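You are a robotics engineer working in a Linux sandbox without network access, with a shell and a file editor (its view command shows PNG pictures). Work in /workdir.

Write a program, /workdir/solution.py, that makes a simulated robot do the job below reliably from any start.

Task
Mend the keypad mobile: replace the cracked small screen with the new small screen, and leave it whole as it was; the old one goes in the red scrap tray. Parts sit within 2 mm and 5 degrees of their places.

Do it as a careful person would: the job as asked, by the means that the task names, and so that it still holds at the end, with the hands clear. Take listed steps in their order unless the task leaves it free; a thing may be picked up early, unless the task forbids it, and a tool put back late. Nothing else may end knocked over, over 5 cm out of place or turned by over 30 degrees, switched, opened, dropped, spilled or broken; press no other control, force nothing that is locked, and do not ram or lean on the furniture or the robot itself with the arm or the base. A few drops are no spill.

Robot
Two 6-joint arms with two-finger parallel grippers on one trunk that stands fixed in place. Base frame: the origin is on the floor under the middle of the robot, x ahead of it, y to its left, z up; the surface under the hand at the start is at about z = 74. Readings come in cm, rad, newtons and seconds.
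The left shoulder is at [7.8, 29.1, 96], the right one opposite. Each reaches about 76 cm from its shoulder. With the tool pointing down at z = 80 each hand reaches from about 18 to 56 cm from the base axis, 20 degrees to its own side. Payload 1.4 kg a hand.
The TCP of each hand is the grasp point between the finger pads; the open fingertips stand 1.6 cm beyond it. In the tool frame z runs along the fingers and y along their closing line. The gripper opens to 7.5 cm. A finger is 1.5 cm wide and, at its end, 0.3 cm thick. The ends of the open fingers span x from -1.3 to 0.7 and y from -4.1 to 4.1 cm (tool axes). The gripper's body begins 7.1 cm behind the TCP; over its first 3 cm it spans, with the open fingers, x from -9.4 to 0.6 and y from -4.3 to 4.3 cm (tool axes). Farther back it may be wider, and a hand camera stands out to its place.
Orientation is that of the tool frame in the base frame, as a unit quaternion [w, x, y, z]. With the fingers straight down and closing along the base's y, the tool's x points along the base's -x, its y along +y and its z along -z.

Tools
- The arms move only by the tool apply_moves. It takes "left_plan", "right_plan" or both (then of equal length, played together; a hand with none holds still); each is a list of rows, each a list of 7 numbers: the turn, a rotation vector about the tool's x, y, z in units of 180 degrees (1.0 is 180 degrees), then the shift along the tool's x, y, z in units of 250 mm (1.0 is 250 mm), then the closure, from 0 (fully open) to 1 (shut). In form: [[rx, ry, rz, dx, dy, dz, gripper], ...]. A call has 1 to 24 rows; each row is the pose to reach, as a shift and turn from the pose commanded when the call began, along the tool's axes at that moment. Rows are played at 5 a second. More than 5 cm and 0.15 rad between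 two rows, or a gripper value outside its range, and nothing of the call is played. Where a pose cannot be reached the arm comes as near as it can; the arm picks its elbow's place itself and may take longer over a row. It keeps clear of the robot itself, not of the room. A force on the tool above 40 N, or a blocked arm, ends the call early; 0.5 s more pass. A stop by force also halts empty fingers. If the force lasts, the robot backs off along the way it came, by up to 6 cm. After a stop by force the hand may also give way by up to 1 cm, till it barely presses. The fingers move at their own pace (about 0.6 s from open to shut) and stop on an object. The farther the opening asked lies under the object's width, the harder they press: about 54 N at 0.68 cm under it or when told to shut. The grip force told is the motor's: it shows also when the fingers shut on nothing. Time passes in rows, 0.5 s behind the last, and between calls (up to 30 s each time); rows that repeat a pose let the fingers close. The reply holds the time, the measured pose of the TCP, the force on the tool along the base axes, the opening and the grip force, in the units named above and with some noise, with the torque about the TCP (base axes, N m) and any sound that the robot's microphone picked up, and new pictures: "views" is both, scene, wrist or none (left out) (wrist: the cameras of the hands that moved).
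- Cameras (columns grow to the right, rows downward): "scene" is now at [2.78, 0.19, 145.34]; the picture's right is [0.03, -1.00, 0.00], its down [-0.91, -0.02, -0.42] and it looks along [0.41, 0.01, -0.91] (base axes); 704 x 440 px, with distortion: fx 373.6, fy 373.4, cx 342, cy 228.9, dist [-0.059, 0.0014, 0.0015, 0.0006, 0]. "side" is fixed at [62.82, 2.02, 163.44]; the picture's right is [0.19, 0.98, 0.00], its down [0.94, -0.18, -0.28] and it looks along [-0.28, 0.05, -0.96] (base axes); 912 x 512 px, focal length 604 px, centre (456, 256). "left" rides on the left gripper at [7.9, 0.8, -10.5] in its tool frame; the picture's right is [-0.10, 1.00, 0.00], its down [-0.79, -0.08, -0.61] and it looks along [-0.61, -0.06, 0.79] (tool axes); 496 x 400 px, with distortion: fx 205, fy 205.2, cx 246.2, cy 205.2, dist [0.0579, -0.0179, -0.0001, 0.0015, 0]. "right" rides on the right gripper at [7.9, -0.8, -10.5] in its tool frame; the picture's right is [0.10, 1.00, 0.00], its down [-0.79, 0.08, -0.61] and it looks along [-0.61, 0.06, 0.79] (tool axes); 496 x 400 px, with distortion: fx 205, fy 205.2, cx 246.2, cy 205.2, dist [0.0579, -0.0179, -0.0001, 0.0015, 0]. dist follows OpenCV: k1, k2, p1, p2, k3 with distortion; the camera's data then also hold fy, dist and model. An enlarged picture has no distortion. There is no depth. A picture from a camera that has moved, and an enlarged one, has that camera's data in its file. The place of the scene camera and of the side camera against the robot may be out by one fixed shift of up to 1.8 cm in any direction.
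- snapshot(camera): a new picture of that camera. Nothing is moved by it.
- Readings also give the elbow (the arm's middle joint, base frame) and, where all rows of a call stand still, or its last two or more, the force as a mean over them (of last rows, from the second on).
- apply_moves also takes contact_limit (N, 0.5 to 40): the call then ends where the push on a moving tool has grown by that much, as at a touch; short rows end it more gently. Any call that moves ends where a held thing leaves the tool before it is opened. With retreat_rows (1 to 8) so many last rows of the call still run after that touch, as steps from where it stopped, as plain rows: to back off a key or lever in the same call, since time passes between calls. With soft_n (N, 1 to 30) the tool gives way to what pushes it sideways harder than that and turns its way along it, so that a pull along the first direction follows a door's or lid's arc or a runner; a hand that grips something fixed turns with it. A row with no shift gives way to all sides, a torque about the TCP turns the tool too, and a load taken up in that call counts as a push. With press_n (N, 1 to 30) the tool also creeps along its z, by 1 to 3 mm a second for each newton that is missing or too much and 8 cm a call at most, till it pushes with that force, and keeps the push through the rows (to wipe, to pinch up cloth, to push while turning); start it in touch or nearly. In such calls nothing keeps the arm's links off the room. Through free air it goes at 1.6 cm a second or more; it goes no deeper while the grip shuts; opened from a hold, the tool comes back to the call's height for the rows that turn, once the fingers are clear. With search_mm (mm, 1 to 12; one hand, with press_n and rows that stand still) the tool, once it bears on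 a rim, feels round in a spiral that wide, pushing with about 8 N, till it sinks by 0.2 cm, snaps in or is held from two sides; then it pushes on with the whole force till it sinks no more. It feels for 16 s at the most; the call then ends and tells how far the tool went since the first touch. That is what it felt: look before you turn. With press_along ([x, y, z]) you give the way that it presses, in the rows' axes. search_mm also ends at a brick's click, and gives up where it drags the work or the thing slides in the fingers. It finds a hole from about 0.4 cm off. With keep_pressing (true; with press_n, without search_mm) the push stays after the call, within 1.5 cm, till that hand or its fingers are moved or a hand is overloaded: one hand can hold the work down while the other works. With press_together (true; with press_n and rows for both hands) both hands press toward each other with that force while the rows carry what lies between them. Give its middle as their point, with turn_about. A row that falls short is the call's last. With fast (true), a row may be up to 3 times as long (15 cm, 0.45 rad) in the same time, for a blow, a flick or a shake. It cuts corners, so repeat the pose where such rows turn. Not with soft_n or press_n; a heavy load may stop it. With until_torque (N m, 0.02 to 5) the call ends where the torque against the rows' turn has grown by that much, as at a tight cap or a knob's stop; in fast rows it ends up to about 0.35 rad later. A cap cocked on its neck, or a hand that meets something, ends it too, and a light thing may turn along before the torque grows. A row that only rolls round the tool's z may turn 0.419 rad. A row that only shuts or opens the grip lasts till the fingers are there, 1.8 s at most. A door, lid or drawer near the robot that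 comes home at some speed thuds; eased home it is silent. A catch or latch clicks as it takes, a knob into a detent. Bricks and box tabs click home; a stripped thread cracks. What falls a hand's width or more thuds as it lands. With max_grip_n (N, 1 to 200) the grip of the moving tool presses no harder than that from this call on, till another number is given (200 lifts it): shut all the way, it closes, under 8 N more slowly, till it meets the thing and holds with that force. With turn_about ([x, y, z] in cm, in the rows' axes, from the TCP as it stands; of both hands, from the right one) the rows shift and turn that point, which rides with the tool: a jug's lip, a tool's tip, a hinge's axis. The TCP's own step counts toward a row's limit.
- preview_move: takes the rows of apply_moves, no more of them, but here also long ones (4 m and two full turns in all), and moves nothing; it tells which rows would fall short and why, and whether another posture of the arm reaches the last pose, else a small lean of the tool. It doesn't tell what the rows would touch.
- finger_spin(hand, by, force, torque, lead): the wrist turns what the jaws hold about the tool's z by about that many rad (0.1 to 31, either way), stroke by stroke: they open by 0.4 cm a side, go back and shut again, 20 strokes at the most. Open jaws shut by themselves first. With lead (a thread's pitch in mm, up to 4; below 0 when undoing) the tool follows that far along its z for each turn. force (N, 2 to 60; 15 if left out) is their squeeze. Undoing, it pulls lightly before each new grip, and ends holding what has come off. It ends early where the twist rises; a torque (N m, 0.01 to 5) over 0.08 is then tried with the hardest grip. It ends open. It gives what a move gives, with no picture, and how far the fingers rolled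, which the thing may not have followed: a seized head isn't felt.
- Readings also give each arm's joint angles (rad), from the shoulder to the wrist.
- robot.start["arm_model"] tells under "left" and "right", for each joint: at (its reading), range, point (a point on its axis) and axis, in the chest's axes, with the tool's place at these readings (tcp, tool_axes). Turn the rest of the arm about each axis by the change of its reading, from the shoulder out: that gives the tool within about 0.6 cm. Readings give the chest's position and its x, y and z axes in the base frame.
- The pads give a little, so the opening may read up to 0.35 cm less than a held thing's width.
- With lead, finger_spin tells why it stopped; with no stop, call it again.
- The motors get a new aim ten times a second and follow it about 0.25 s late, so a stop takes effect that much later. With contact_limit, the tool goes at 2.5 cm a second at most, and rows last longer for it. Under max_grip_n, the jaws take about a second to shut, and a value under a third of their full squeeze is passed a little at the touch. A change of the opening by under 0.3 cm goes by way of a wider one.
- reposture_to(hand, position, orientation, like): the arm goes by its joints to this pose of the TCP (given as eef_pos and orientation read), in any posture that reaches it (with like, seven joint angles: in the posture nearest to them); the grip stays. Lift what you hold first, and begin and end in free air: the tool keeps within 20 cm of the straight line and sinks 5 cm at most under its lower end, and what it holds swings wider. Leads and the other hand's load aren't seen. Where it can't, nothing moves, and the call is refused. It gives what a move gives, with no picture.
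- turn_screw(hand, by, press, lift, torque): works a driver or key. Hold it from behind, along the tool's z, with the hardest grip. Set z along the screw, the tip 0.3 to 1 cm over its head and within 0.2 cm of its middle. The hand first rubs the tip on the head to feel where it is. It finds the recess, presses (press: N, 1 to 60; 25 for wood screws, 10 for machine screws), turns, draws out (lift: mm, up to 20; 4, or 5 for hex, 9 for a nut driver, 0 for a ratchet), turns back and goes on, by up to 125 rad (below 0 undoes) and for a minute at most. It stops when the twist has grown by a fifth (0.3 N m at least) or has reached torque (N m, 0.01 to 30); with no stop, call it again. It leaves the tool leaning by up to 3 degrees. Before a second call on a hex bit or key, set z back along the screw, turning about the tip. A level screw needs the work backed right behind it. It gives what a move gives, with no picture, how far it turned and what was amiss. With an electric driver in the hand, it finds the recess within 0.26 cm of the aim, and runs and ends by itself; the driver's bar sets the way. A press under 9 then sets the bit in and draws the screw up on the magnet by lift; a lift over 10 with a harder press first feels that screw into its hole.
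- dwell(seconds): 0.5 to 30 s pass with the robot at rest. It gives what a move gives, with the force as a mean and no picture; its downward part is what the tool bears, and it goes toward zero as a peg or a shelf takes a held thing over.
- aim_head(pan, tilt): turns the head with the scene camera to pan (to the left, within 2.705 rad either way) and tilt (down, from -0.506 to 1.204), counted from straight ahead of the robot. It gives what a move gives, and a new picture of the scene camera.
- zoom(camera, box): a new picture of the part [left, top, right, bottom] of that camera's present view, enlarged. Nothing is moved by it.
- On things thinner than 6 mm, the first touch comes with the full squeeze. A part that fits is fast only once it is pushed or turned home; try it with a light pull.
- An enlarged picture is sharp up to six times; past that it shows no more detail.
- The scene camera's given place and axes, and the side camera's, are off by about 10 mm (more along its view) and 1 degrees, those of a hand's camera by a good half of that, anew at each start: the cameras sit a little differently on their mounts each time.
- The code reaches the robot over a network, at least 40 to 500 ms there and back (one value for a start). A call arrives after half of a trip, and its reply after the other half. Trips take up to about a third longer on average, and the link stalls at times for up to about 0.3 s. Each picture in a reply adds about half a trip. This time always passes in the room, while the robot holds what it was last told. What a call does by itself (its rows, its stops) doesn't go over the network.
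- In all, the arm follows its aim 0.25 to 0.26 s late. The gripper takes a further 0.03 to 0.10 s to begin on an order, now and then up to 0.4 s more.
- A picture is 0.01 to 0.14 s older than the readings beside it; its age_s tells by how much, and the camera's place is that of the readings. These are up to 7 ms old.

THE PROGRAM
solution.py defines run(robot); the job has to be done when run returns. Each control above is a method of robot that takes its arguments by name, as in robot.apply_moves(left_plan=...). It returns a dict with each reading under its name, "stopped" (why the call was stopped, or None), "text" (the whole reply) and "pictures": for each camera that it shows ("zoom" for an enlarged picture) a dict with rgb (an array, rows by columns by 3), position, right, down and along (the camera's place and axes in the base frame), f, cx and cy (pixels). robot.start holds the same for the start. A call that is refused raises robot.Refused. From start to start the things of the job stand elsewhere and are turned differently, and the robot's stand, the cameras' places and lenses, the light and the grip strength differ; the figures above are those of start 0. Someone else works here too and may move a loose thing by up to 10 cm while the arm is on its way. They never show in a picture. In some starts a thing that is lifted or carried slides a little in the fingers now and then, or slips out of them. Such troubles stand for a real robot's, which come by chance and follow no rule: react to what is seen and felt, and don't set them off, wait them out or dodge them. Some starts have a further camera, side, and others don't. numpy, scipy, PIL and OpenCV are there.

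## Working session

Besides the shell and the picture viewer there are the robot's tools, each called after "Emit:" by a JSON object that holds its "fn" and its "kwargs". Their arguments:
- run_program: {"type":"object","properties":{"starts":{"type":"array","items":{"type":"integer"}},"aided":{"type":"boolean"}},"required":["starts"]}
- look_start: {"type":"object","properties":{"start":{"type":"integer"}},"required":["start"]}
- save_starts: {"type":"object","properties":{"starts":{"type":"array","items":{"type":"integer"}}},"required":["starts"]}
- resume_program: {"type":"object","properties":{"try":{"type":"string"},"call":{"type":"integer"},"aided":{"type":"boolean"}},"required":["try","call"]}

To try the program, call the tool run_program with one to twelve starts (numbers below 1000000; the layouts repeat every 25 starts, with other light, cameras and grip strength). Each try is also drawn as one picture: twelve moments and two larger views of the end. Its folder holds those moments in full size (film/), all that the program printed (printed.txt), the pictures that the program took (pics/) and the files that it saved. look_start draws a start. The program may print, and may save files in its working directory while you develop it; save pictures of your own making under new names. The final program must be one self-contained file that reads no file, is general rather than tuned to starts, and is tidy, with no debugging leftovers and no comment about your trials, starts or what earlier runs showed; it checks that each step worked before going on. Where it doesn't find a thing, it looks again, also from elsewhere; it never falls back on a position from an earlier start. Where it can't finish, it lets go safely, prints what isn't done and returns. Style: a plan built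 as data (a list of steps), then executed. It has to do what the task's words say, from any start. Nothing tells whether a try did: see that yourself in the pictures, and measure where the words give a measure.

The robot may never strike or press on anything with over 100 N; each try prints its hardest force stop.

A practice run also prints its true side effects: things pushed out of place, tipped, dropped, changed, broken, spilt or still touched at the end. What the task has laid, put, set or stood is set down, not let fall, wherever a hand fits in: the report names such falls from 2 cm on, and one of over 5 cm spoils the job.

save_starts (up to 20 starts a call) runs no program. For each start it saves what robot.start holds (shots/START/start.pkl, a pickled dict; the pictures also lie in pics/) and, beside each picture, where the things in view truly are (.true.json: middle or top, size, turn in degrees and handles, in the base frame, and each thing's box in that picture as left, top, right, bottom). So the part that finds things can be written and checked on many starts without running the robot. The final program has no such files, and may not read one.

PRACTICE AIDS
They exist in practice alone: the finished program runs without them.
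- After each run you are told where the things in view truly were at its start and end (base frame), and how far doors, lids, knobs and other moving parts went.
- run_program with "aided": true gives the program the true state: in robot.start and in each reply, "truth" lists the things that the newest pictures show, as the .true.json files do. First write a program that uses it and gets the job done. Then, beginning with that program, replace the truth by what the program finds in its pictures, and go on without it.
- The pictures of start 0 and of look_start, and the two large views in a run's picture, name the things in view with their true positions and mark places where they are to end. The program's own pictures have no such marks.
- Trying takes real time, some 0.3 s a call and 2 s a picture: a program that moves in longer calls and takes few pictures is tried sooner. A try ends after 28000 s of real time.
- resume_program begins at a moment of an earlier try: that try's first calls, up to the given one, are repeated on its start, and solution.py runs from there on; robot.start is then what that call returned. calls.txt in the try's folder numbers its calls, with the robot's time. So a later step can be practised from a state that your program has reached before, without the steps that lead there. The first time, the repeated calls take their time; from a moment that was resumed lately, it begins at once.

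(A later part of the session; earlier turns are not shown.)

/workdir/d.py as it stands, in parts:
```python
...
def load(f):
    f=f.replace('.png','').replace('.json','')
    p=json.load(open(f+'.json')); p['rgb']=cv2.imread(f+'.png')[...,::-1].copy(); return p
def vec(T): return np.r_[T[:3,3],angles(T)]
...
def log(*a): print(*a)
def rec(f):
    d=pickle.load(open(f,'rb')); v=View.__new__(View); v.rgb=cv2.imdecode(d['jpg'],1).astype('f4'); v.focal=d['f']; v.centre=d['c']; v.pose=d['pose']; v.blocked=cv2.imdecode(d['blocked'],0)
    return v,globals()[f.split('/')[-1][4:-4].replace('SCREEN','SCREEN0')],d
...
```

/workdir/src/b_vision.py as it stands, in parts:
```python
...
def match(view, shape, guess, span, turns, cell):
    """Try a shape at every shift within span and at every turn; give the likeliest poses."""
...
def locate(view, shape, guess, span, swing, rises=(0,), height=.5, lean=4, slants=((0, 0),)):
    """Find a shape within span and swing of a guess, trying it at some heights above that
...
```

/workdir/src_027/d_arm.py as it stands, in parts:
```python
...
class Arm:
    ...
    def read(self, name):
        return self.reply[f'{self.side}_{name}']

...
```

View /workdir/v/a.png

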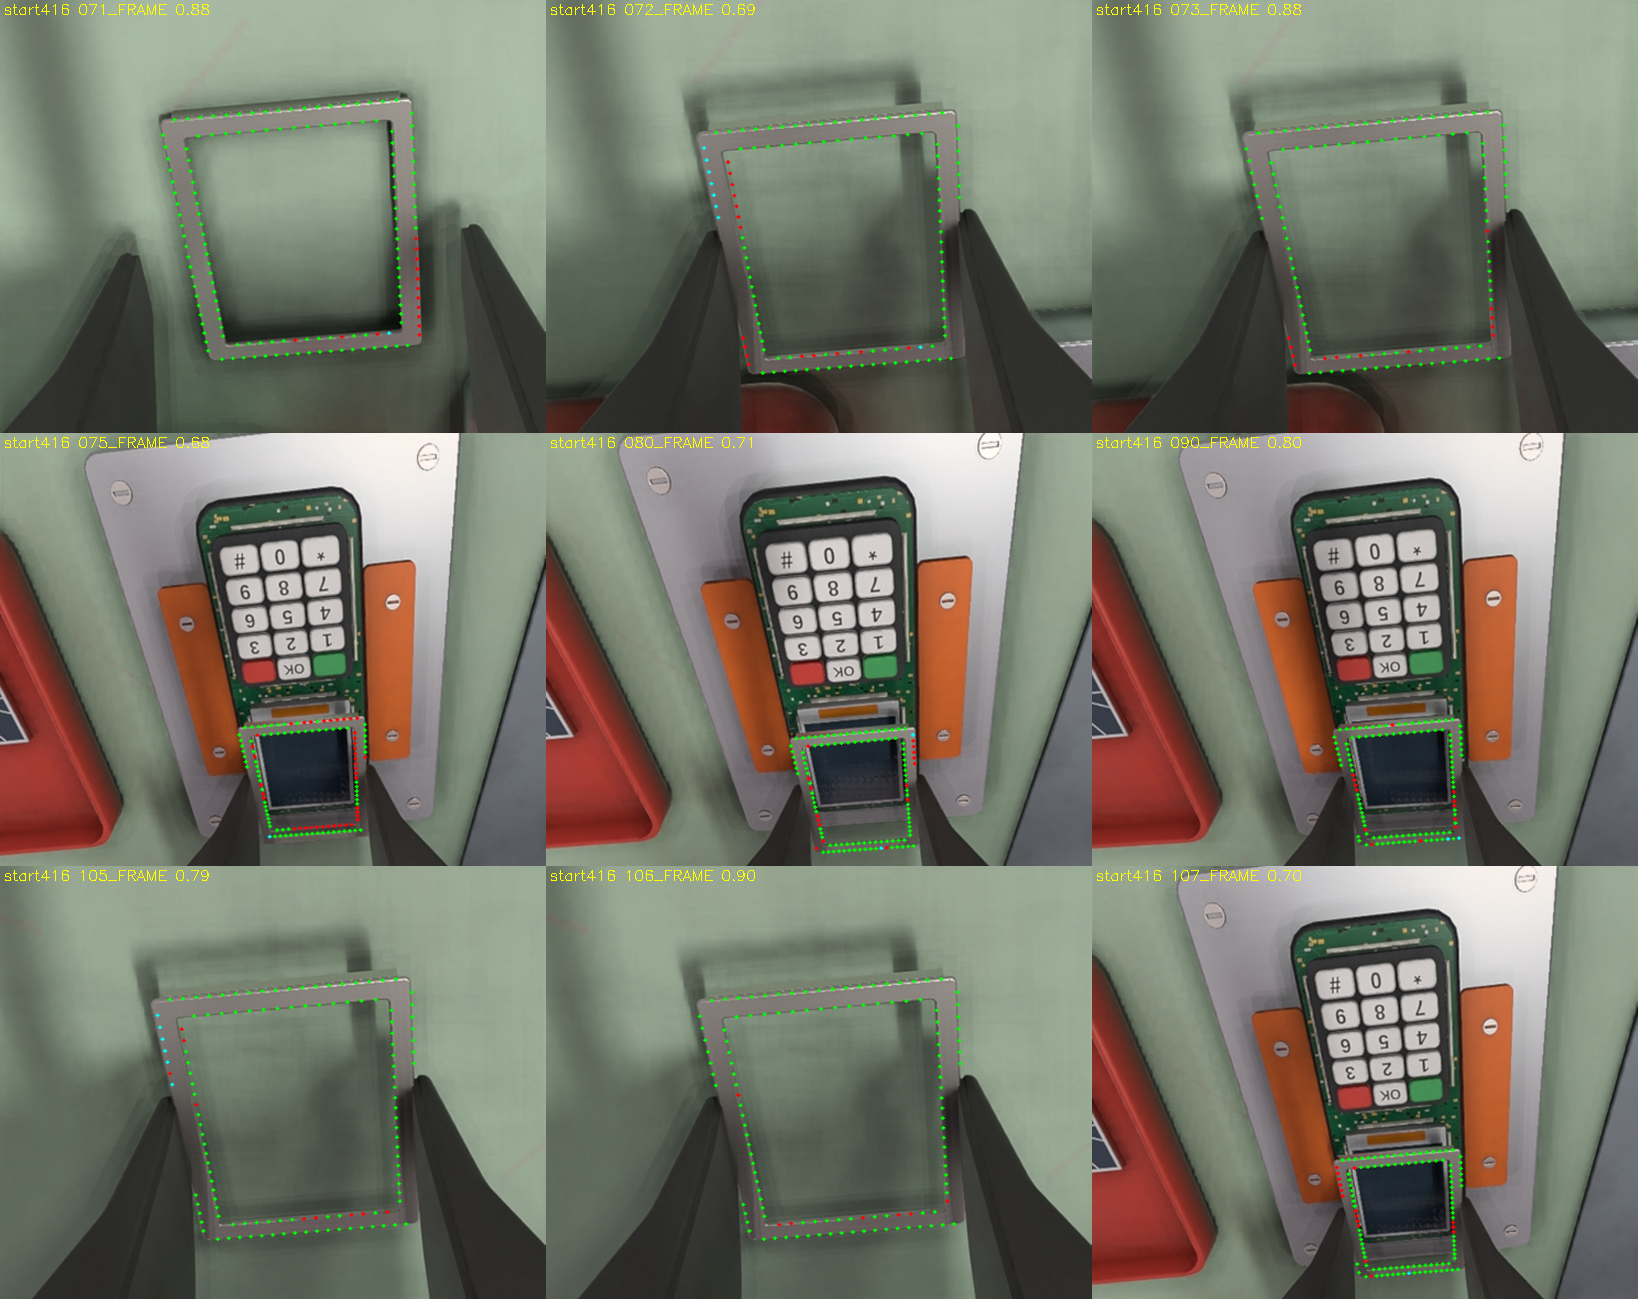

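```bash
cd /workdir && cat > t2.py <<'EOF'
exec(open('/workdir/d.py').read())
import re
np.set_printoptions(precision=2,suppress=True,linewidth=200)
for run in sorted(glob.glob('runs/02[78]_start*')):
    prev=''
    for l in open(run+'/log.txt'):
        if l.startswith('shut'): sh=l.split('[')[-1].strip(']\n')
        m=re.match(r'#(\d+) #(\d+) held screen clip',l)
        if m:
            a,b=[pickle.load(open(glob.glob(f'{run}/{int(i):03d}_*')[0],'rb')) for i in m.groups()]
            g=a['guess']
            print(run[-3:],m.group(1),prev[:4],'%.2f %.2f'%(a['r'][0],a['r'][2]),vec(inv(g)@a['r'][1]),'%.2f %.2f'%(b['r'][0],b['r'][2]),vec(inv(g)@b['r'][1]), sh if prev[:4]=='lift' else '')
        prev=l
EOF
python3 t2.py | sed 's/\[ /[/g; s/  */ /g'
```

```text
400 30 lift 0.80 0.55 [-0.01 0.05 0. -0.36 0.16 -0.56] 0.70 0.54 [-0.01 0.06 -0.14 -0.68 2.5 -0.56] -0.04 -0.01 -0.01
400 32 carr 0.84 0.52 [0.01 0.01 -0. -0.23 -0.48 0.09] 0.87 0.53 [0.09 0.02 -0.11 0.57 -1.25 0.72] 
400 72 lift 0.79 0.47 [-0.02 -0.03 0.01 -0.63 0.18 -0.07] 0.83 0.50 [-0.09 -0.03 0.11 -0.22 0.91 0.36] 0.04 -0.05 -0.06
400 74 carr 0.59 0.41 [-0.03 -0. -0. 0.04 0.13 0.05] 0.69 0.40 [-0.19 -0.01 -0.01 0.19 5.41 0.04] 
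400 79 push 0.59 0.43 [0.19 -0. 0. -0.04 -0. -0.49] 0.68 0.44 [0.36 -0.02 -0.17 0.71 -0.09 0.01] 
400 84 push 0.67 0.45 [0.02 -0.05 0.01 0.27 -1.14 0.55] 0.76 0.49 [-0.33 0.05 0.38 0.94 -0.3 0.71] 
400 89 push 0.65 0.41 [0.01 0.04 0. 0.13 -0.95 -0.28] 0.57 0.45 [-0.34 0.1 0.4 1.34 0.01 0.33] 
400 113 lift 0.78 0.55 [0.08 0.01 -0.01 0.13 -0.01 0.77] 0.84 0.53 [0.02 -0.01 -0.15 -0.97 4.39 0.03] -0.03 -0.02 -0.03
400 115 carr 0.67 0.42 [-0.03 -0.01 -0. 0.11 0.04 0.03] 0.68 0.42 [-0.03 -0. -0.01 0.45 0.04 0.13] 
400 120 push 0.50 0.40 [0.03 -0.01 -0.01 0.09 0.18 -0.73] 0.68 0.41 [0.08 -0.03 -0.33 -1.38 3.69 -1.73] 
401 30 lift 0.79 0.56 [-0.08 0.01 -0.01 0.35 0.12 0.22] 0.78 0.55 [-0.12 0.01 0.05 1.01 0.57 0.52] -0.05 -0.03 0. 
401 32 carr 0.83 0.51 [0.01 -0.03 0. -0.12 -0.06 -0.08] 0.86 0.52 [-0. -0.03 0.02 -0.34 0.01 -0.13] 
401 70 lift 0.79 0.44 [-0.02 0.01 -0. 0.03 0.13 0.43] 0.84 0.46 [-0.08 0. 0.1 -1.16 0.76 -0.35] -0.02 0.01 -0.06
401 72 carr 0.74 0.50 [-0.04 0.01 -0.01 0.2 0.36 -0.17] 0.74 0.50 [-0.07 0.01 0.04 1.09 0.82 0.15] 
402 30 lift 0.75 0.58 [0.07 -0.06 0.01 0.28 -0.02 0.12] 0.84 0.58 [-0.01 -0.09 -0.09 -0.5 4.59 -0.43] 0.02 -0.01 -0. 
402 32 carr 0.88 0.61 [0.02 -0.01 -0.01 -0.4 -0.35 -0.3 ] 0.82 0.60 [0.09 -0.01 -0.11 -0.12 -1.15 0.07] 
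402 70 lift 0.74 0.52 [0.08 0.04 0.02 -0.62 -0.2 -0.22] 0.80 0.55 [-0. 0.05 0.13 -0.26 0.62 0.34] 0.04 0.05 -0.09
402 72 carr 0.75 0.50 [-0.04 -0.01 0.01 0.17 0.32 0.62] 0.85 0.55 [-0.13 0. 0.12 1.54 1.39 0.99] 
403 31 lift 0.83 0.59 [-0.04 0.04 0.01 0.31 0.16 0.21] 0.81 0.58 [-0.07 0.05 0.05 0.78 0.35 0.31] 0.01 -0.02 0. 
403 33 carr 0.79 0.53 [0.03 -0.02 0.01 -0.36 -0.27 -0.51] 0.77 0.52 [0.02 -0.02 0.03 -0.57 -0.18 -0.56] 
403 71 lift 0.83 0.55 [0.01 -0.02 0.01 -0.19 0.55 -0.2 ] 0.80 0.55 [-0.03 -0.01 0.08 0.21 0.97 0.07] -0.05 0. -0.05
403 73 carr 0.79 0.54 [-0.05 -0.01 0.01 0.13 -0.07 0.4 ] 0.87 0.57 [-0.12 0. 0.1 0.84 0.39 0.39] 
404 31 lift 0.83 0.57 [-0.1 0.08 -0.02 0.24 -0.18 -0.01] 0.90 0.59 [-0.18 0.06 -0.14 -0.51 5.15 -0.47] 0.06 0.01 0.03
404 33 carr 0.75 0.51 [0.01 -0.03 -0. -0.03 -0.05 -0.12] 0.79 0.53 [-0.04 -0.02 0.08 -0.42 0.48 -0.44] 
404 74 lift 0.77 0.55 [0.02 -0.08 -0.02 -0. -0.04 -0.06] 0.79 0.55 [0.04 -0.08 -0.05 -0.18 -0.24 -0.12] 0.02 -0.04 -0.03
404 76 carr 0.67 0.50 [-0.04 -0. 0.01 -0.15 0.65 -0.13] 0.76 0.55 [-0.11 -0. 0.12 -0.3 1.88 -0. ] 
405 30 lift 0.73 0.51 [-0.05 -0. -0. -0.22 -0.09 0.21] 0.88 0.56 [-0.08 0.02 -0.11 0.6 -0.94 -0.26] 0.02 -0.03 -0. 
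405 32 carr 0.83 0.51 [0.01 0.04 0.02 0.23 -0.14 -0.07] 0.84 0.52 [-0.01 0.03 -0.07 0.67 -0.79 -0.34] 
405 45 lift 0.75 0.49 [0.05 0.02 0. -0.17 -0.44 0.1 ] 0.74 0.49 [0.07 0.02 -0.03 -0.54 -0.72 -0.03] 0.02 0.03 -0.01
405 47 carr 0.72 0.50 [-0.01 -0.02 0.01 -0.35 -0.01 -0.32] 0.81 0.53 [-0.11 -0.01 0.18 -1.28 1.16 -0.72] 
405 105 lift 0.75 0.49 [-0.01 -0.08 0. -0.03 -0.58 -0.19] 0.77 0.50 [0.03 -0.07 0.14 -0.28 -0.1 -0.36] 0.02 -0.08 -0.03
405 107 carr 0.68 0.48 [0. 0.01 0. -0.11 -0. 0.02] 0.82 0.53 [0.01 0.03 0.1 0.54 1.49 -0.3 ] 
406 30 lift 0.84 0.58 [-0.01 0.04 -0. 0.42 0.32 0.3 ] 0.85 0.57 [-0.03 0.04 0.02 1.06 0.48 0.46] 0.06 -0.01 -0.01
406 32 carr 0.81 0.44 [0.01 -0.02 0. 0.03 -0.41 -0.03] 0.80 0.46 [-0.02 -0.01 0.05 -0.74 -0.31 -0.36] 
406 70 lift 0.87 0.50 [-0.01 0.04 0.01 0.15 -0.34 0.37] 0.87 0.50 [-0.03 0.05 0.04 -0.09 -0.11 0.26] -0.07 -0. -0.11
406 72 carr 0.79 0.49 [-0.03 0. -0. 0.03 0.38 -0.2 ] 0.81 0.50 [-0.04 0. 0. 0.45 0.66 -0.11] 
407 30 lift 0.74 0.59 [0.05 0.04 -0.03 -0.04 -0.29 0.02] 0.79 0.60 [0.11 0.04 -0.08 -0.19 -0.58 -0.27] -0.05 -0.01 -0.03
407 32 carr 0.89 0.64 [0.03 -0.01 -0.02 -0.16 -0.18 -0.26] 0.80 0.63 [0.09 -0.01 -0.09 0.08 -0.57 0. ] 
407 70 lift 0.82 0.63 [0.13 -0.04 0. 0.21 -0.5 -0.14] 0.82 0.60 [0.15 -0.04 0. 0.28 -0.11 -0.12] -0.02 -0.11 0.02
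407 72 carr 0.76 0.54 [-0.01 0.01 0. -0.14 0.13 -0.4 ] 0.70 0.51 [-0.33 -0.03 0.17 -0.92 -1.81 -0.96] 
407 77 push 0.78 0.55 [-0.01 -0.02 0. 0.29 -0.31 0.82] 0.78 0.56 [-0.11 -0.02 0.1 -0.04 0.24 0.3 ] 
407 82 push 0.73 0.55 [-0.01 -0. 0.01 0.17 -0.18 0.17] 0.67 0.54 [0.08 0.02 -0.08 -0.15 -0.68 -0.46] 
407 87 push 0.70 0.54 [-0. -0. 0. 0.1 -0.03 -0.14] 0.52 0.49 [0.29 0.06 -0.25 -0.1 -1.01 -0.46] 
407 103 lift 0.82 0.64 [0.08 0.05 -0.02 -0.07 -0.42 0.16] 0.83 0.61 [0.05 0.04 0.02 0.48 0.27 0.69] 0.08 0.02 -0.01
407 105 carr 0.74 0.52 [-0.02 -0. 0. -0.16 0.16 -0.06] 0.71 0.51 [0.06 -0.01 -0.07 0.27 0.08 0.85] 
408 32 lift 0.80 0.63 [-0.1 -0.05 -0.02 0.04 0.47 -0.01] 0.73 0.63 [-0.06 -0.04 -0.07 0.02 0.16 -0.07] 0.06 -0.02 -0.02
408 34 carr 0.87 0.64 [0.01 -0.01 -0.02 -0.28 -0.11 -0.33] 0.84 0.67 [0.19 0.03 -0.23 -0.04 -1.51 -0.08] 
408 72 lift 0.80 0.63 [-0.03 0.03 -0. -0.28 -0.05 -0.03] 0.86 0.64 [-0.1 0.03 0.09 0.43 0.56 0.58] -0. 0.03 -0.01
408 74 carr 0.73 0.60 [-0.03 -0.03 0.01 0.05 0.09 -0.01] 0.72 0.59 [-0.04 -0.03 0.02 0.04 0.23 -0.01] 
409 32 lift 0.82 0.58 [-0.07 -0.02 0. 0.44 0.17 0.28] 0.87 0.59 [-0.09 -0.02 0.02 0.81 0.29 0.37] -0.05 -0.03 -0.04
409 34 carr 0.90 0.56 [0.02 -0.02 0.01 -0.14 -0.49 -0.13] 0.89 0.55 [0. -0.02 0.01 -1.48 0.03 -0.38] 
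409 74 lift 0.88 0.51 [0.02 0.06 -0.01 -0.44 -0.14 0.19] 0.84 0.50 [-0.04 0.04 0.06 -1.02 0.36 -0.43] 0.01 0.03 0.01
409 76 carr 0.85 0.54 [-0.04 -0.02 0. 0.34 0.28 -0.2 ] 0.86 0.55 [-0.06 -0.01 0.04 1.61 0.65 0.06] 
410 31 lift 0.77 0.62 [0.02 -0.03 -0.01 -0.41 -0.02 -0.23] 0.84 0.65 [0.16 -0.02 -0.25 -1.35 -1.86 -0.64] 0.01 -0.02 0.03
410 33 carr 0.84 0.57 [0. 0.02 0. -0.05 -0.02 0.07] 0.86 0.58 [-0.03 0.02 0.06 0.22 0.47 0.2 ] 
410 71 lift 0.82 0.61 [0.09 -0.06 0.01 0.02 -0.5 0.24] 0.88 0.62 [0.01 -0.04 0.15 -0.07 0.39 0.29] 0.01 0.03 0.03
410 73 carr 0.78 0.58 [-0.03 -0.01 0. -0.08 0.6 -0.3 ] 0.82 0.59 [-0.1 0.01 0.11 0.25 1.55 -0.18] 
411 31 lift 0.87 0.61 [-0.13 0.14 -0.04 0.63 0.49 0.07] 0.92 0.62 [-0.09 0.14 -0.11 1.16 0.07 0.29] 0.08 -0.04 0.03
411 33 carr 0.81 0.51 [0.01 -0.01 0. -0.27 -0.41 -0.16] 0.86 0.52 [0.05 -0.02 -0.06 -0.83 -1.14 -0.41] 
411 80 lift 0.82 0.56 [-0.01 0.03 0.01 0.17 -0.42 0.32] 0.84 0.59 [-0.08 0.03 0.12 0.14 0.24 0.28] -0.03 -0. 0.01
411 82 carr 0.85 0.55 [-0.03 -0.01 0. 0.01 0.51 -0.16] 0.78 0.53 [-0.07 -0. 0.06 0.34 1.15 -0.15] 
412 30 lift 0.80 0.62 [-0.05 0.02 -0.02 0.2 -0.18 0.04] 0.81 0.61 [-0.09 0.02 0.05 0.78 0.3 0.33] -0.01 -0.04 0.01
412 32 carr 0.77 0.50 [0. -0.04 -0. -0. -0.1 -0.13] 0.84 0.52 [-0.04 -0.02 0.09 -1.37 0.16 -0.57] 
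412 72 lift 0.73 0.55 [-0.05 0.02 0.01 -0.18 -0.11 -0.04] 0.81 0.57 [-0.05 0.02 0.01 -0.49 -0.2 -0.06] 0. 0. 0.
412 74 carr 0.84 0.58 [-0.04 0.02 0. 0.2 0.35 0.22] 0.84 0.59 [-0.05 0.03 0.02 1.01 0.73 0.33] 
412 96 lift 0.85 0.63 [-0.03 0. 0. 0.51 0.32 0.23] 0.67 0.39 [-0.47 -0.02 -0.2 -0.56 9.17 -0.35] 0. -0.03 -0.04
412 98 carr 0.83 0.59 [-0.02 -0. -0.01 0.34 0.17 0.01] 0.78 0.54 [-0.09 -0.03 -0.15 -0.13 5.12 -0.77] 
413 30 lift 0.84 0.55 [-0.07 -0. -0.01 0.22 0.37 0.25] 0.86 0.55 [-0.08 -0. -0. 0.41 0.46 0.29] 0. -0.04 -0.07
413 32 carr 0.76 0.46 [0. -0.04 -0. -0.17 -0.27 -0.36] 0.79 0.47 [-0.01 -0.03 0.02 -0.84 -0.22 -0.71] 
413 138 lift 0.87 0.53 [0.03 0.02 -0. -0.05 0. -0.02] 0.75 0.50 [0.13 0.01 -0.14 -0.84 -0.97 -0.45] -0.01 0.02 -0. 
413 140 carr 0.70 0.44 [-0.03 0.01 -0. -0.01 -0.02 0.17] 0.68 0.44 [-0.05 0.01 0.03 -0. 0.2 0.17] 
414 33 lift 0.72 0.57 [0.08 0.06 -0.03 0.12 0. -0.23] 0.71 0.58 [0.21 0.05 -0.17 -0.6 -1.06 -1.06] 0. 0.01 -0.03
414 35 carr 0.80 0.51 [0.02 -0.01 -0.02 0.45 -0.18 0.37] 0.82 0.52 [0.06 -0.01 -0.07 0.32 -0.51 0.25] 
414 97 lift 0.79 0.56 [-0.01 0.04 0.01 -0.18 -0.24 -0.35] 0.83 0.57 [-0.08 0.04 0.1 0.5 0.34 0.23] -0.03 -0.01 -0.04
414 99 carr 0.76 0.51 [-0.03 -0.03 0.01 -0.04 0.13 0.07] 0.78 0.51 [-0.08 -0.04 0.07 -0.06 0.5 0.06] 
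415 31 lift 0.81 0.60 [-0.07 -0.02 -0. 0.1 0.03 -0.1 ] 0.82 0.60 [-0.11 -0.04 0.04 -0.55 0.33 -0.62] -0.02 -0.05 0. 
415 33 carr 0.79 0.58 [0.04 -0.01 0. 0. -0.44 -0.14] 0.78 0.58 [0.04 -0.01 0. 0.04 -0.52 -0.15] 
415 97 lift 0.69 0.49 [0.07 -0.01 0.01 -0.1 0.15 -0.11] 0.88 0.56 [-0.05 -0. 0.15 0.53 1.75 0.2 ] 0.01 0.02 -0.09
415 99 carr 0.72 0.54 [-0.04 0.01 -0. -0.02 -0.31 -0.05] 0.74 0.54 [-0.01 0.01 -0.04 -0.11 -0.69 -0.04] 
416 30 lift 0.65 0.54 [0.12 -0.03 -0.01 0.06 -0.12 0.23] 0.71 0.50 [-0.07 -0.02 -0.2 -0.57 9.08 0.05] 0. -0.02 -0.04
416 32 carr 0.89 0.60 [0.01 0.01 -0.01 -0.31 -0.2 -0.18] 0.88 0.59 [0.07 0.01 -0.09 -0.07 -0.76 0.12] 
416 72 lift 0.69 0.52 [0.1 -0.02 0.02 -0.72 -0.52 -0.44] 0.88 0.57 [-0.02 -0.01 0.18 -0.22 0.38 0.21] -0.04 0.12 -0.06
416 74 carr 0.57 0.49 [-0.03 -0.05 -0. 0.23 0.28 0.57] 0.68 0.44 [-0.2 -0.03 0.03 0.48 5.93 0.09] 
416 79 push 0.62 0.43 [0.01 0.01 0.01 -0.02 0.02 0.22] 0.71 0.52 [0.15 0.01 0.04 1.81 -4.97 1.63] 
416 84 push 0.66 0.51 [-0.01 0.02 -0.01 -0.23 0.28 -0.84] 0.74 0.54 [-0.12 -0.01 0.14 -1.89 1.35 -1.68] 
416 89 push 0.59 0.47 [-0. 0. -0. -0.29 0.04 -0.16] 0.80 0.55 [-0.11 0.01 0.14 -0.52 1.06 0.21] 
416 105 lift 0.79 0.50 [0.1 0.01 0.02 -0.64 -0.33 -0.02] 0.90 0.54 [-0.01 0.01 0.18 0.05 0.66 0.56] -0.04 0.1 -0.03
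416 107 carr 0.70 0.53 [-0.02 -0.01 -0.01 0.13 0.15 -0.03] 0.78 0.55 [-0.12 -0.01 0.12 1.38 1.16 0.63] 
416 112 push 0.74 0.55 [-0.01 -0.02 0. 0.02 -0.38 0.03] 0.75 0.54 [-0.09 0.01 0.12 1.03 0.12 0.63] 
417 30 lift 0.80 0.54 [-0.01 -0.02 -0.02 -0.14 -0.48 0.32] 0.82 0.56 [-0.04 -0.02 -0.07 -0.02 -0.26 0.19] 0.03 -0.01 -0.03
417 32 carr 0.79 0.44 [0.01 0.03 0. 0.14 0.15 -0.24] 0.80 0.44 [0.01 0.02 -0.01 0.53 0.23 -0.44] 
417 80 lift 0.84 0.44 [0.02 -0.06 0.01 0.28 -0.02 0.11] 0.68 0.44 [0.07 -0.06 0.03 0.46 -1.6 0.08] -0.01 0. -0.08
417 93 lift 0.77 0.47 [0.02 -0.06 0.02 0.12 -0.06 0.17] 0.85 0.50 [-0.05 -0.05 0.14 0.2 0.84 0.12] 0.06 -0.05 -0.05
417 95 carr 0.75 0.46 [-0.05 0. 0.01 0.07 0.36 -0.22] 0.78 0.51 [-0.12 0.02 0.12 1.27 1.52 0.17] 
```

```bash
cd /workdir && cat > t2.py <<'EOF'
exec(open('/workdir/d.py').read())
import re
np.set_printoptions(precision=2,suppress=True,linewidth=200)
name=sys.argv[1]; key=sys.argv[2]
for run in sorted(glob.glob('runs/02[78]_start*')):
    prev=''; on=False; L=open(run+'/log.txt').read().split('\n')
    for n,l in enumerate(L):
        if l.startswith('===='): on=key in l
        m=re.match(r'#(\d+) #(\d+) held '+name,l)
        if m and on and prev[:4]=='lift':
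            v,sh,a=rec(glob.glob(f'{run}/{int(m.group(1)):03d}_*')[0]); g=a['guess']
            out=[]
            for args in ((.2,1,(0,),.04,1),(.25,1.5,(-.15,0,.15),.15,1.5),(.25,1.5,(-.2,0,.2),.3,1.5)):
                r=locate(v,sh,g,*args); out.append('%.2f %.2f '%(r[0],r[2])+str(vec(inv(g)@r[1])[:5]))
            p=[x for x in L[n:] if x.startswith('pushed')][:1]
            print(run[-3:],m.group(1),*out,p[0][11:] if p else '',sep=' | ')
        prev=l
EOF
python3 t2.py "screen clip" "click on the screen" | sed 's/\[ /[/g; s/  */ /g'; echo;  python3 t2.py "new screen" "put in the new" | sed 's/\[ /[/g; s/  */ /g'
```

```text
400 | 72 | 0.79 0.47 [-0.02 -0.03 0.01 -0.63 0.18] | 0.82 0.50 [-0.09 -0.03 0.12 -0.14 0.91] | 0.85 0.51 [-0.08 -0.03 0.1 -0.2 0.83] | [0.06 -0.05 0.2 ]
400 | 113 | 0.78 0.55 [0.08 0.01 -0.01 0.13 -0.01] | 0.79 0.55 [0.07 0.02 -0.01 0.2 0.01] | 0.78 0.55 [0.09 0.01 -0.03 0.13 -0.11] | [0.06 -0.18 0.26]
401 | 70 | 0.79 0.44 [-0.02 0.01 -0. 0.03 0.13] | 0.82 0.45 [-0.08 0.01 0.1 -0.49 0.59] | 0.79 0.44 [0. 0.01 -0.04 0.1 0.02] | [0.05 -0. -0.06]
402 | 70 | 0.74 0.52 [0.08 0.04 0.02 -0.62 -0.2 ] | 0.80 0.55 [-0. 0.05 0.13 -0.23 0.62] | 0.80 0.55 [-0. 0.05 0.13 -0.23 0.62] | [0.04 -0.01 -0.14]
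403 | 71 | 0.83 0.55 [0.01 -0.02 0.01 -0.19 0.55] | 0.82 0.53 [0.01 -0.01 0.04 -0.46 0.28] | 0.77 0.50 [0.01 -0.01 0.05 0.07 0.04] | [0.06 0. -0.07]
404 | 74 | 0.77 0.55 [0.02 -0.08 -0.02 -0. -0.04] | 0.78 0.55 [0.04 -0.08 -0.05 -0.16 -0.26] | 0.79 0.55 [0.04 -0.08 -0.05 -0.12 -0.2 ] | [-0.06 -0.03 -0.14]
405 | 105 | 0.75 0.49 [-0.01 -0.08 0. -0.03 -0.58] | 0.76 0.49 [0.03 -0.08 0.06 -0.09 -1.1 ] | 0.78 0.50 [-0.01 -0.08 0. -0.12 -0.8 ] | [-0.05 0.01 -0.13]
406 | 70 | 0.87 0.50 [-0.01 0.04 0.01 0.15 -0.34] | 0.88 0.51 [-0.02 0.05 0.03 0.09 -0.2 ] | 0.88 0.50 [-0.01 0.05 0.02 0.09 -0.34] | [-0.02 -0.07 0.01]
407 | 70 | 0.82 0.63 [0.13 -0.04 0. 0.21 -0.5 ] | 0.74 0.60 [0.04 -0.04 0.08 0.29 -0.01] | 0.74 0.60 [0.04 -0.04 0.08 0.29 -0.01] | [0.15 0.08 -0.02]
407 | 103 | 0.82 0.64 [0.08 0.05 -0.02 -0.07 -0.42] | 0.78 0.63 [0.01 0.05 0.04 -0.08 -0.01] | 0.78 0.63 [0.01 0.05 0.04 -0.07 -0.02] | [0.11 -0.04 -0.12]
408 | 72 | 0.80 0.63 [-0.03 0.03 -0. -0.28 -0.05] | 0.84 0.64 [-0.1 0.02 0.09 0.37 0.52] | 0.84 0.64 [-0.1 0.02 0.08 0.34 0.5 ] | [-0.01 0.04 -0.07]
409 | 74 | 0.88 0.51 [0.02 0.06 -0.01 -0.44 -0.14] | 0.88 0.51 [0.03 0.06 -0.02 -0.74 -0.26] | 0.89 0.51 [0. 0.06 -0.02 0.45 -0.07] | [0.02 -0.02 -0.06]
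410 | 71 | 0.82 0.61 [0.09 -0.06 0.01 0.02 -0.5 ] | 0.86 0.62 [0.03 -0.05 0.1 0.32 0.08] | 0.87 0.63 [0.03 -0.05 0.1 0.32 0.07] | [-0.03 -0.05 -0.07]
411 | 80 | 0.82 0.56 [-0.01 0.03 0.01 0.17 -0.42] | 0.87 0.59 [-0.07 0.03 0.11 0.1 0.1 ] | 0.88 0.59 [-0.07 0.03 0.11 0.18 0.12] | [-0.04 -0.03 -0.07]
412 | 72 | 0.73 0.55 [-0.05 0.02 0.01 -0.18 -0.11] | 0.76 0.56 [-0.06 0.03 0.03 -0.2 -0.05] | 0.78 0.55 [0.03 0.03 -0.12 -0.42 -1.13] | [0.05 -0.08 -0.04]
412 | 96 | 0.85 0.63 [-0.03 0. 0. 0.51 0.32] | 0.84 0.63 [-0.05 0. 0.02 0.77 0.47] | 0.85 0.63 [-0.04 0. 0.01 0.73 0.43] | [-0.01 -0.01 -0.01]
413 | 138 | 0.87 0.53 [0.03 0.02 -0. -0.05 0. ] | 0.79 0.51 [-0. 0.01 0.04 -0.51 0.25] | 0.86 0.52 [0.02 0.02 0.02 0.12 0.12] | [0.08 -0.01 -0.05]
414 | 97 | 0.79 0.56 [-0.01 0.04 0.01 -0.18 -0.24] | 0.83 0.57 [-0.07 0.04 0.08 0.16 0.19] | 0.83 0.57 [-0.06 0.04 0.07 0.13 0.12] | [0. 0.04 -0.04]
415 | 97 | 0.69 0.49 [0.07 -0.01 0.01 -0.1 0.15] | 0.88 0.54 [-0.04 -0.01 0.14 -0.2 1.24] | 0.87 0.53 [-0.04 -0.01 0.15 -0.42 1.13] | [0.11 0.05 -0.04]
416 | 72 | 0.69 0.52 [0.1 -0.02 0.02 -0.72 -0.52] | 0.87 0.57 [-0.02 -0.01 0.17 -0.22 0.35] | 0.87 0.57 [-0.01 -0.01 0.17 -0.25 0.33] | [0. -0.08 -0.02]
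416 | 105 | 0.79 0.50 [0.1 0.01 0.02 -0.64 -0.33] | 0.91 0.54 [0.03 0.01 0.12 -0.19 0.3 ] | 0.91 0.54 [0.03 0.01 0.12 -0.19 0.3 ] | [0.09 -0.09 -0.13]
417 | 80 | 0.84 0.44 [0.02 -0.06 0.01 0.28 -0.02] | 0.85 0.45 [0.05 -0.07 0.05 0.23 -0.28] | 0.85 0.45 [0.04 -0.07 0.05 0.24 -0.26] | [-0.02 -0.03 -0.11]
417 | 93 | 0.77 0.47 [0.02 -0.06 0.02 0.12 -0.06] | 0.87 0.50 [-0.02 -0.06 0.09 0.52 0.4 ] | 0.84 0.50 [-0.02 -0.06 0.08 0.52 0.33] | [-0.02 -0.03 -0.11]

400 | 58 | 1.00 0.74 [0.03 -0. 0.03 1.05 -0.5 ] | 1.00 0.74 [0.02 0. 0.03 1.23 -0.45] | 1.00 0.74 [0.02 0. 0.04 1.26 -0.4 ] | [0.06 -0.1 0.19]
401 | 56 | 0.99 0.80 [0.02 -0.09 0.04 -1.65 -0.06] | 1.00 0.80 [0.01 -0.09 0.05 -1.77 0.04] | 1.00 0.80 [0.01 -0.09 0.05 -1.77 0.03] | [0.06 -0.05 0.1 ]
402 | 56 | 1.00 0.83 [-0.06 -0. 0. -0.06 0.02] | 1.00 0.83 [-0.06 -0. 0. -0.06 0.03] | 1.00 0.83 [-0.06 -0. 0. -0.06 0.02] | [0.02 -0.03 0.04]
403 | 57 | 1.00 0.83 [-0.03 -0.01 0.03 1.31 -0.25] | 1.00 0.83 [-0.04 -0.01 0.05 1.49 -0.17] | 1.00 0.83 [-0.04 -0.01 0.04 1.47 -0.19] | [-0. -0.07 0.1 ]
404 | 60 | 1.00 0.82 [-0.07 -0.03 0.02 -1.17 0.24] | 1.00 0.82 [-0.07 -0.03 0.02 -1.27 0.25] | 1.00 0.82 [-0.07 -0.03 0.03 -1.27 0.28] | [0.01 -0.06 0.04]
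405 | 84 | 0.88 0.63 [-0.14 -0.08 0.03 -1.92 0.16] | 0.87 0.63 [-0.13 -0.08 0.05 -2.37 0.01] | 0.87 0.63 [-0.13 -0.08 0.05 -2.4 -0.03] | [0.06 -0.1 0.08]
406 | 56 | 1.00 0.78 [-0.01 0. 0.03 1.01 -0.2 ] | 1.00 0.78 [-0.01 0. 0.04 1.13 -0.11] | 1.00 0.78 [-0.01 0. 0.04 1.13 -0.11] | [0.04 -0.06 0.09]
407 | 56 | 0.66 0.65 [0.08 -0.02 -0. -2.05 0.36] | 0.99 0.74 [-0.05 -0.03 0.11 -3. 1.02] | 0.99 0.74 [-0.05 -0.03 0.11 -3. 1.02] | [0.15 0.06 0.23]
408 | 58 | 1.00 0.79 [0.01 0.07 0.03 1.76 -0.17] | 1.00 0.79 [0. 0.07 0.04 1.82 -0.15] | 1.00 0.79 [0. 0.07 0.04 1.82 -0.15] | [-0.03 0.02 0.01]
409 | 60 | 0.99 0.80 [-0.01 0.09 0.03 2.42 -0.35] | 1.00 0.81 [-0.02 0.09 0.05 3.04 -0.24] | 1.00 0.81 [-0.02 0.09 0.06 3.07 -0.19] | [0.03 -0.02 0.15]
410 | 57 | 0.92 0.74 [-0.06 -0.02 0.01 -0.74 -0.23] | 0.92 0.74 [-0.06 -0.02 0.02 -0.88 -0.3 ] | 0.93 0.74 [-0.06 -0.02 0.02 -0.85 -0.27] | [0.03 -0.06 -0. ]
411 | 61 | 0.87 0.74 [0.02 0.07 0.02 1.52 -0.21] | 1.00 0.81 [-0.01 0.09 0.09 3.24 -0.19] | 1.00 0.81 [-0.01 0.09 0.09 3.28 -0.16] | [0.13 -0.19 0.14]
412 | 58 | 0.99 0.80 [0.01 0.09 0.02 2.67 -0.37] | 1.00 0.81 [0. 0.09 0.04 3.24 -0.26] | 1.00 0.81 [0. 0.09 0.04 3.22 -0.28] | [0.06 -0.11 0.18]
413 | 56 | 0.94 0.73 [-0.02 0.06 0.04 2.07 -0.34] | 0.99 0.76 [-0.05 0.07 0.08 3.01 -0.06] | 0.99 0.76 [-0.05 0.07 0.08 3. -0.07] | [0.05 0.02 0.1 ]
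413 | 107 | 0.87 0.70 [0.04 0.04 0.01 -0.37 -0.25] | 0.87 0.70 [0.04 0.04 -0. -0.42 -0.33] | 0.87 0.70 [0.04 0.04 0.01 -0.36 -0.25] | [0.05 0.02 0.1 ]
413 | 124 | 0.90 0.71 [-0. 0.01 -0. 0.4 0.2 ] | 0.91 0.71 [-0.01 0.01 -0. 0.41 0.21] | 0.90 0.71 [-0. 0.01 -0. 0.42 0.2 ] | [0.05 0.02 0.1 ]
414 | 61 | 0.89 0.73 [0.03 0.06 0.01 1.56 -0.15] | 0.89 0.73 [0.02 0.06 0.02 1.63 -0.09] | 0.89 0.73 [0.02 0.06 0.02 1.63 -0.11] | [0.06 -0.05 0.11]
414 | 83 | 0.91 0.69 [-0.02 -0.02 0.03 0.11 0.12] | 0.91 0.69 [-0.03 -0.02 0.03 0.1 0.16] | 0.91 0.69 [-0.02 -0.02 0.03 0.11 0.16] | [0.02 -0.02 0.02]
415 | 57 | 1.00 0.84 [-0. 0.08 -0. 1.35 -0.15] | 1.00 0.84 [-0. 0.08 -0. 1.43 -0.16] | 1.00 0.84 [-0. 0.08 0. 1.44 -0.14] | [0.11 -0.11 0.11]
415 | 83 | 0.95 0.79 [0.01 -0.01 0. 0.03 0.01] | 0.95 0.79 [0.01 -0.01 0. 0.03 0.02] | 0.95 0.79 [0.01 -0.01 0. 0.04 0.03] | [0.01 -0.04 0.01]
416 | 58 | 0.98 0.74 [-0.03 -0.05 0.04 -0.88 -0.44] | 0.98 0.74 [-0.03 -0.05 0.04 -1.19 -0.44] | 0.98 0.74 [-0.03 -0.05 0.05 -1.17 -0.38] | [0. -0.08 0.07]
417 | 66 | 1.00 0.79 [0.04 -0.03 0.02 1.16 -0.29] | 1.00 0.79 [0.03 -0.02 0.03 1.29 -0.23] | 1.00 0.79 [0.03 -0.02 0.03 1.29 -0.23] | [0.08 -0.1 0.03]
```

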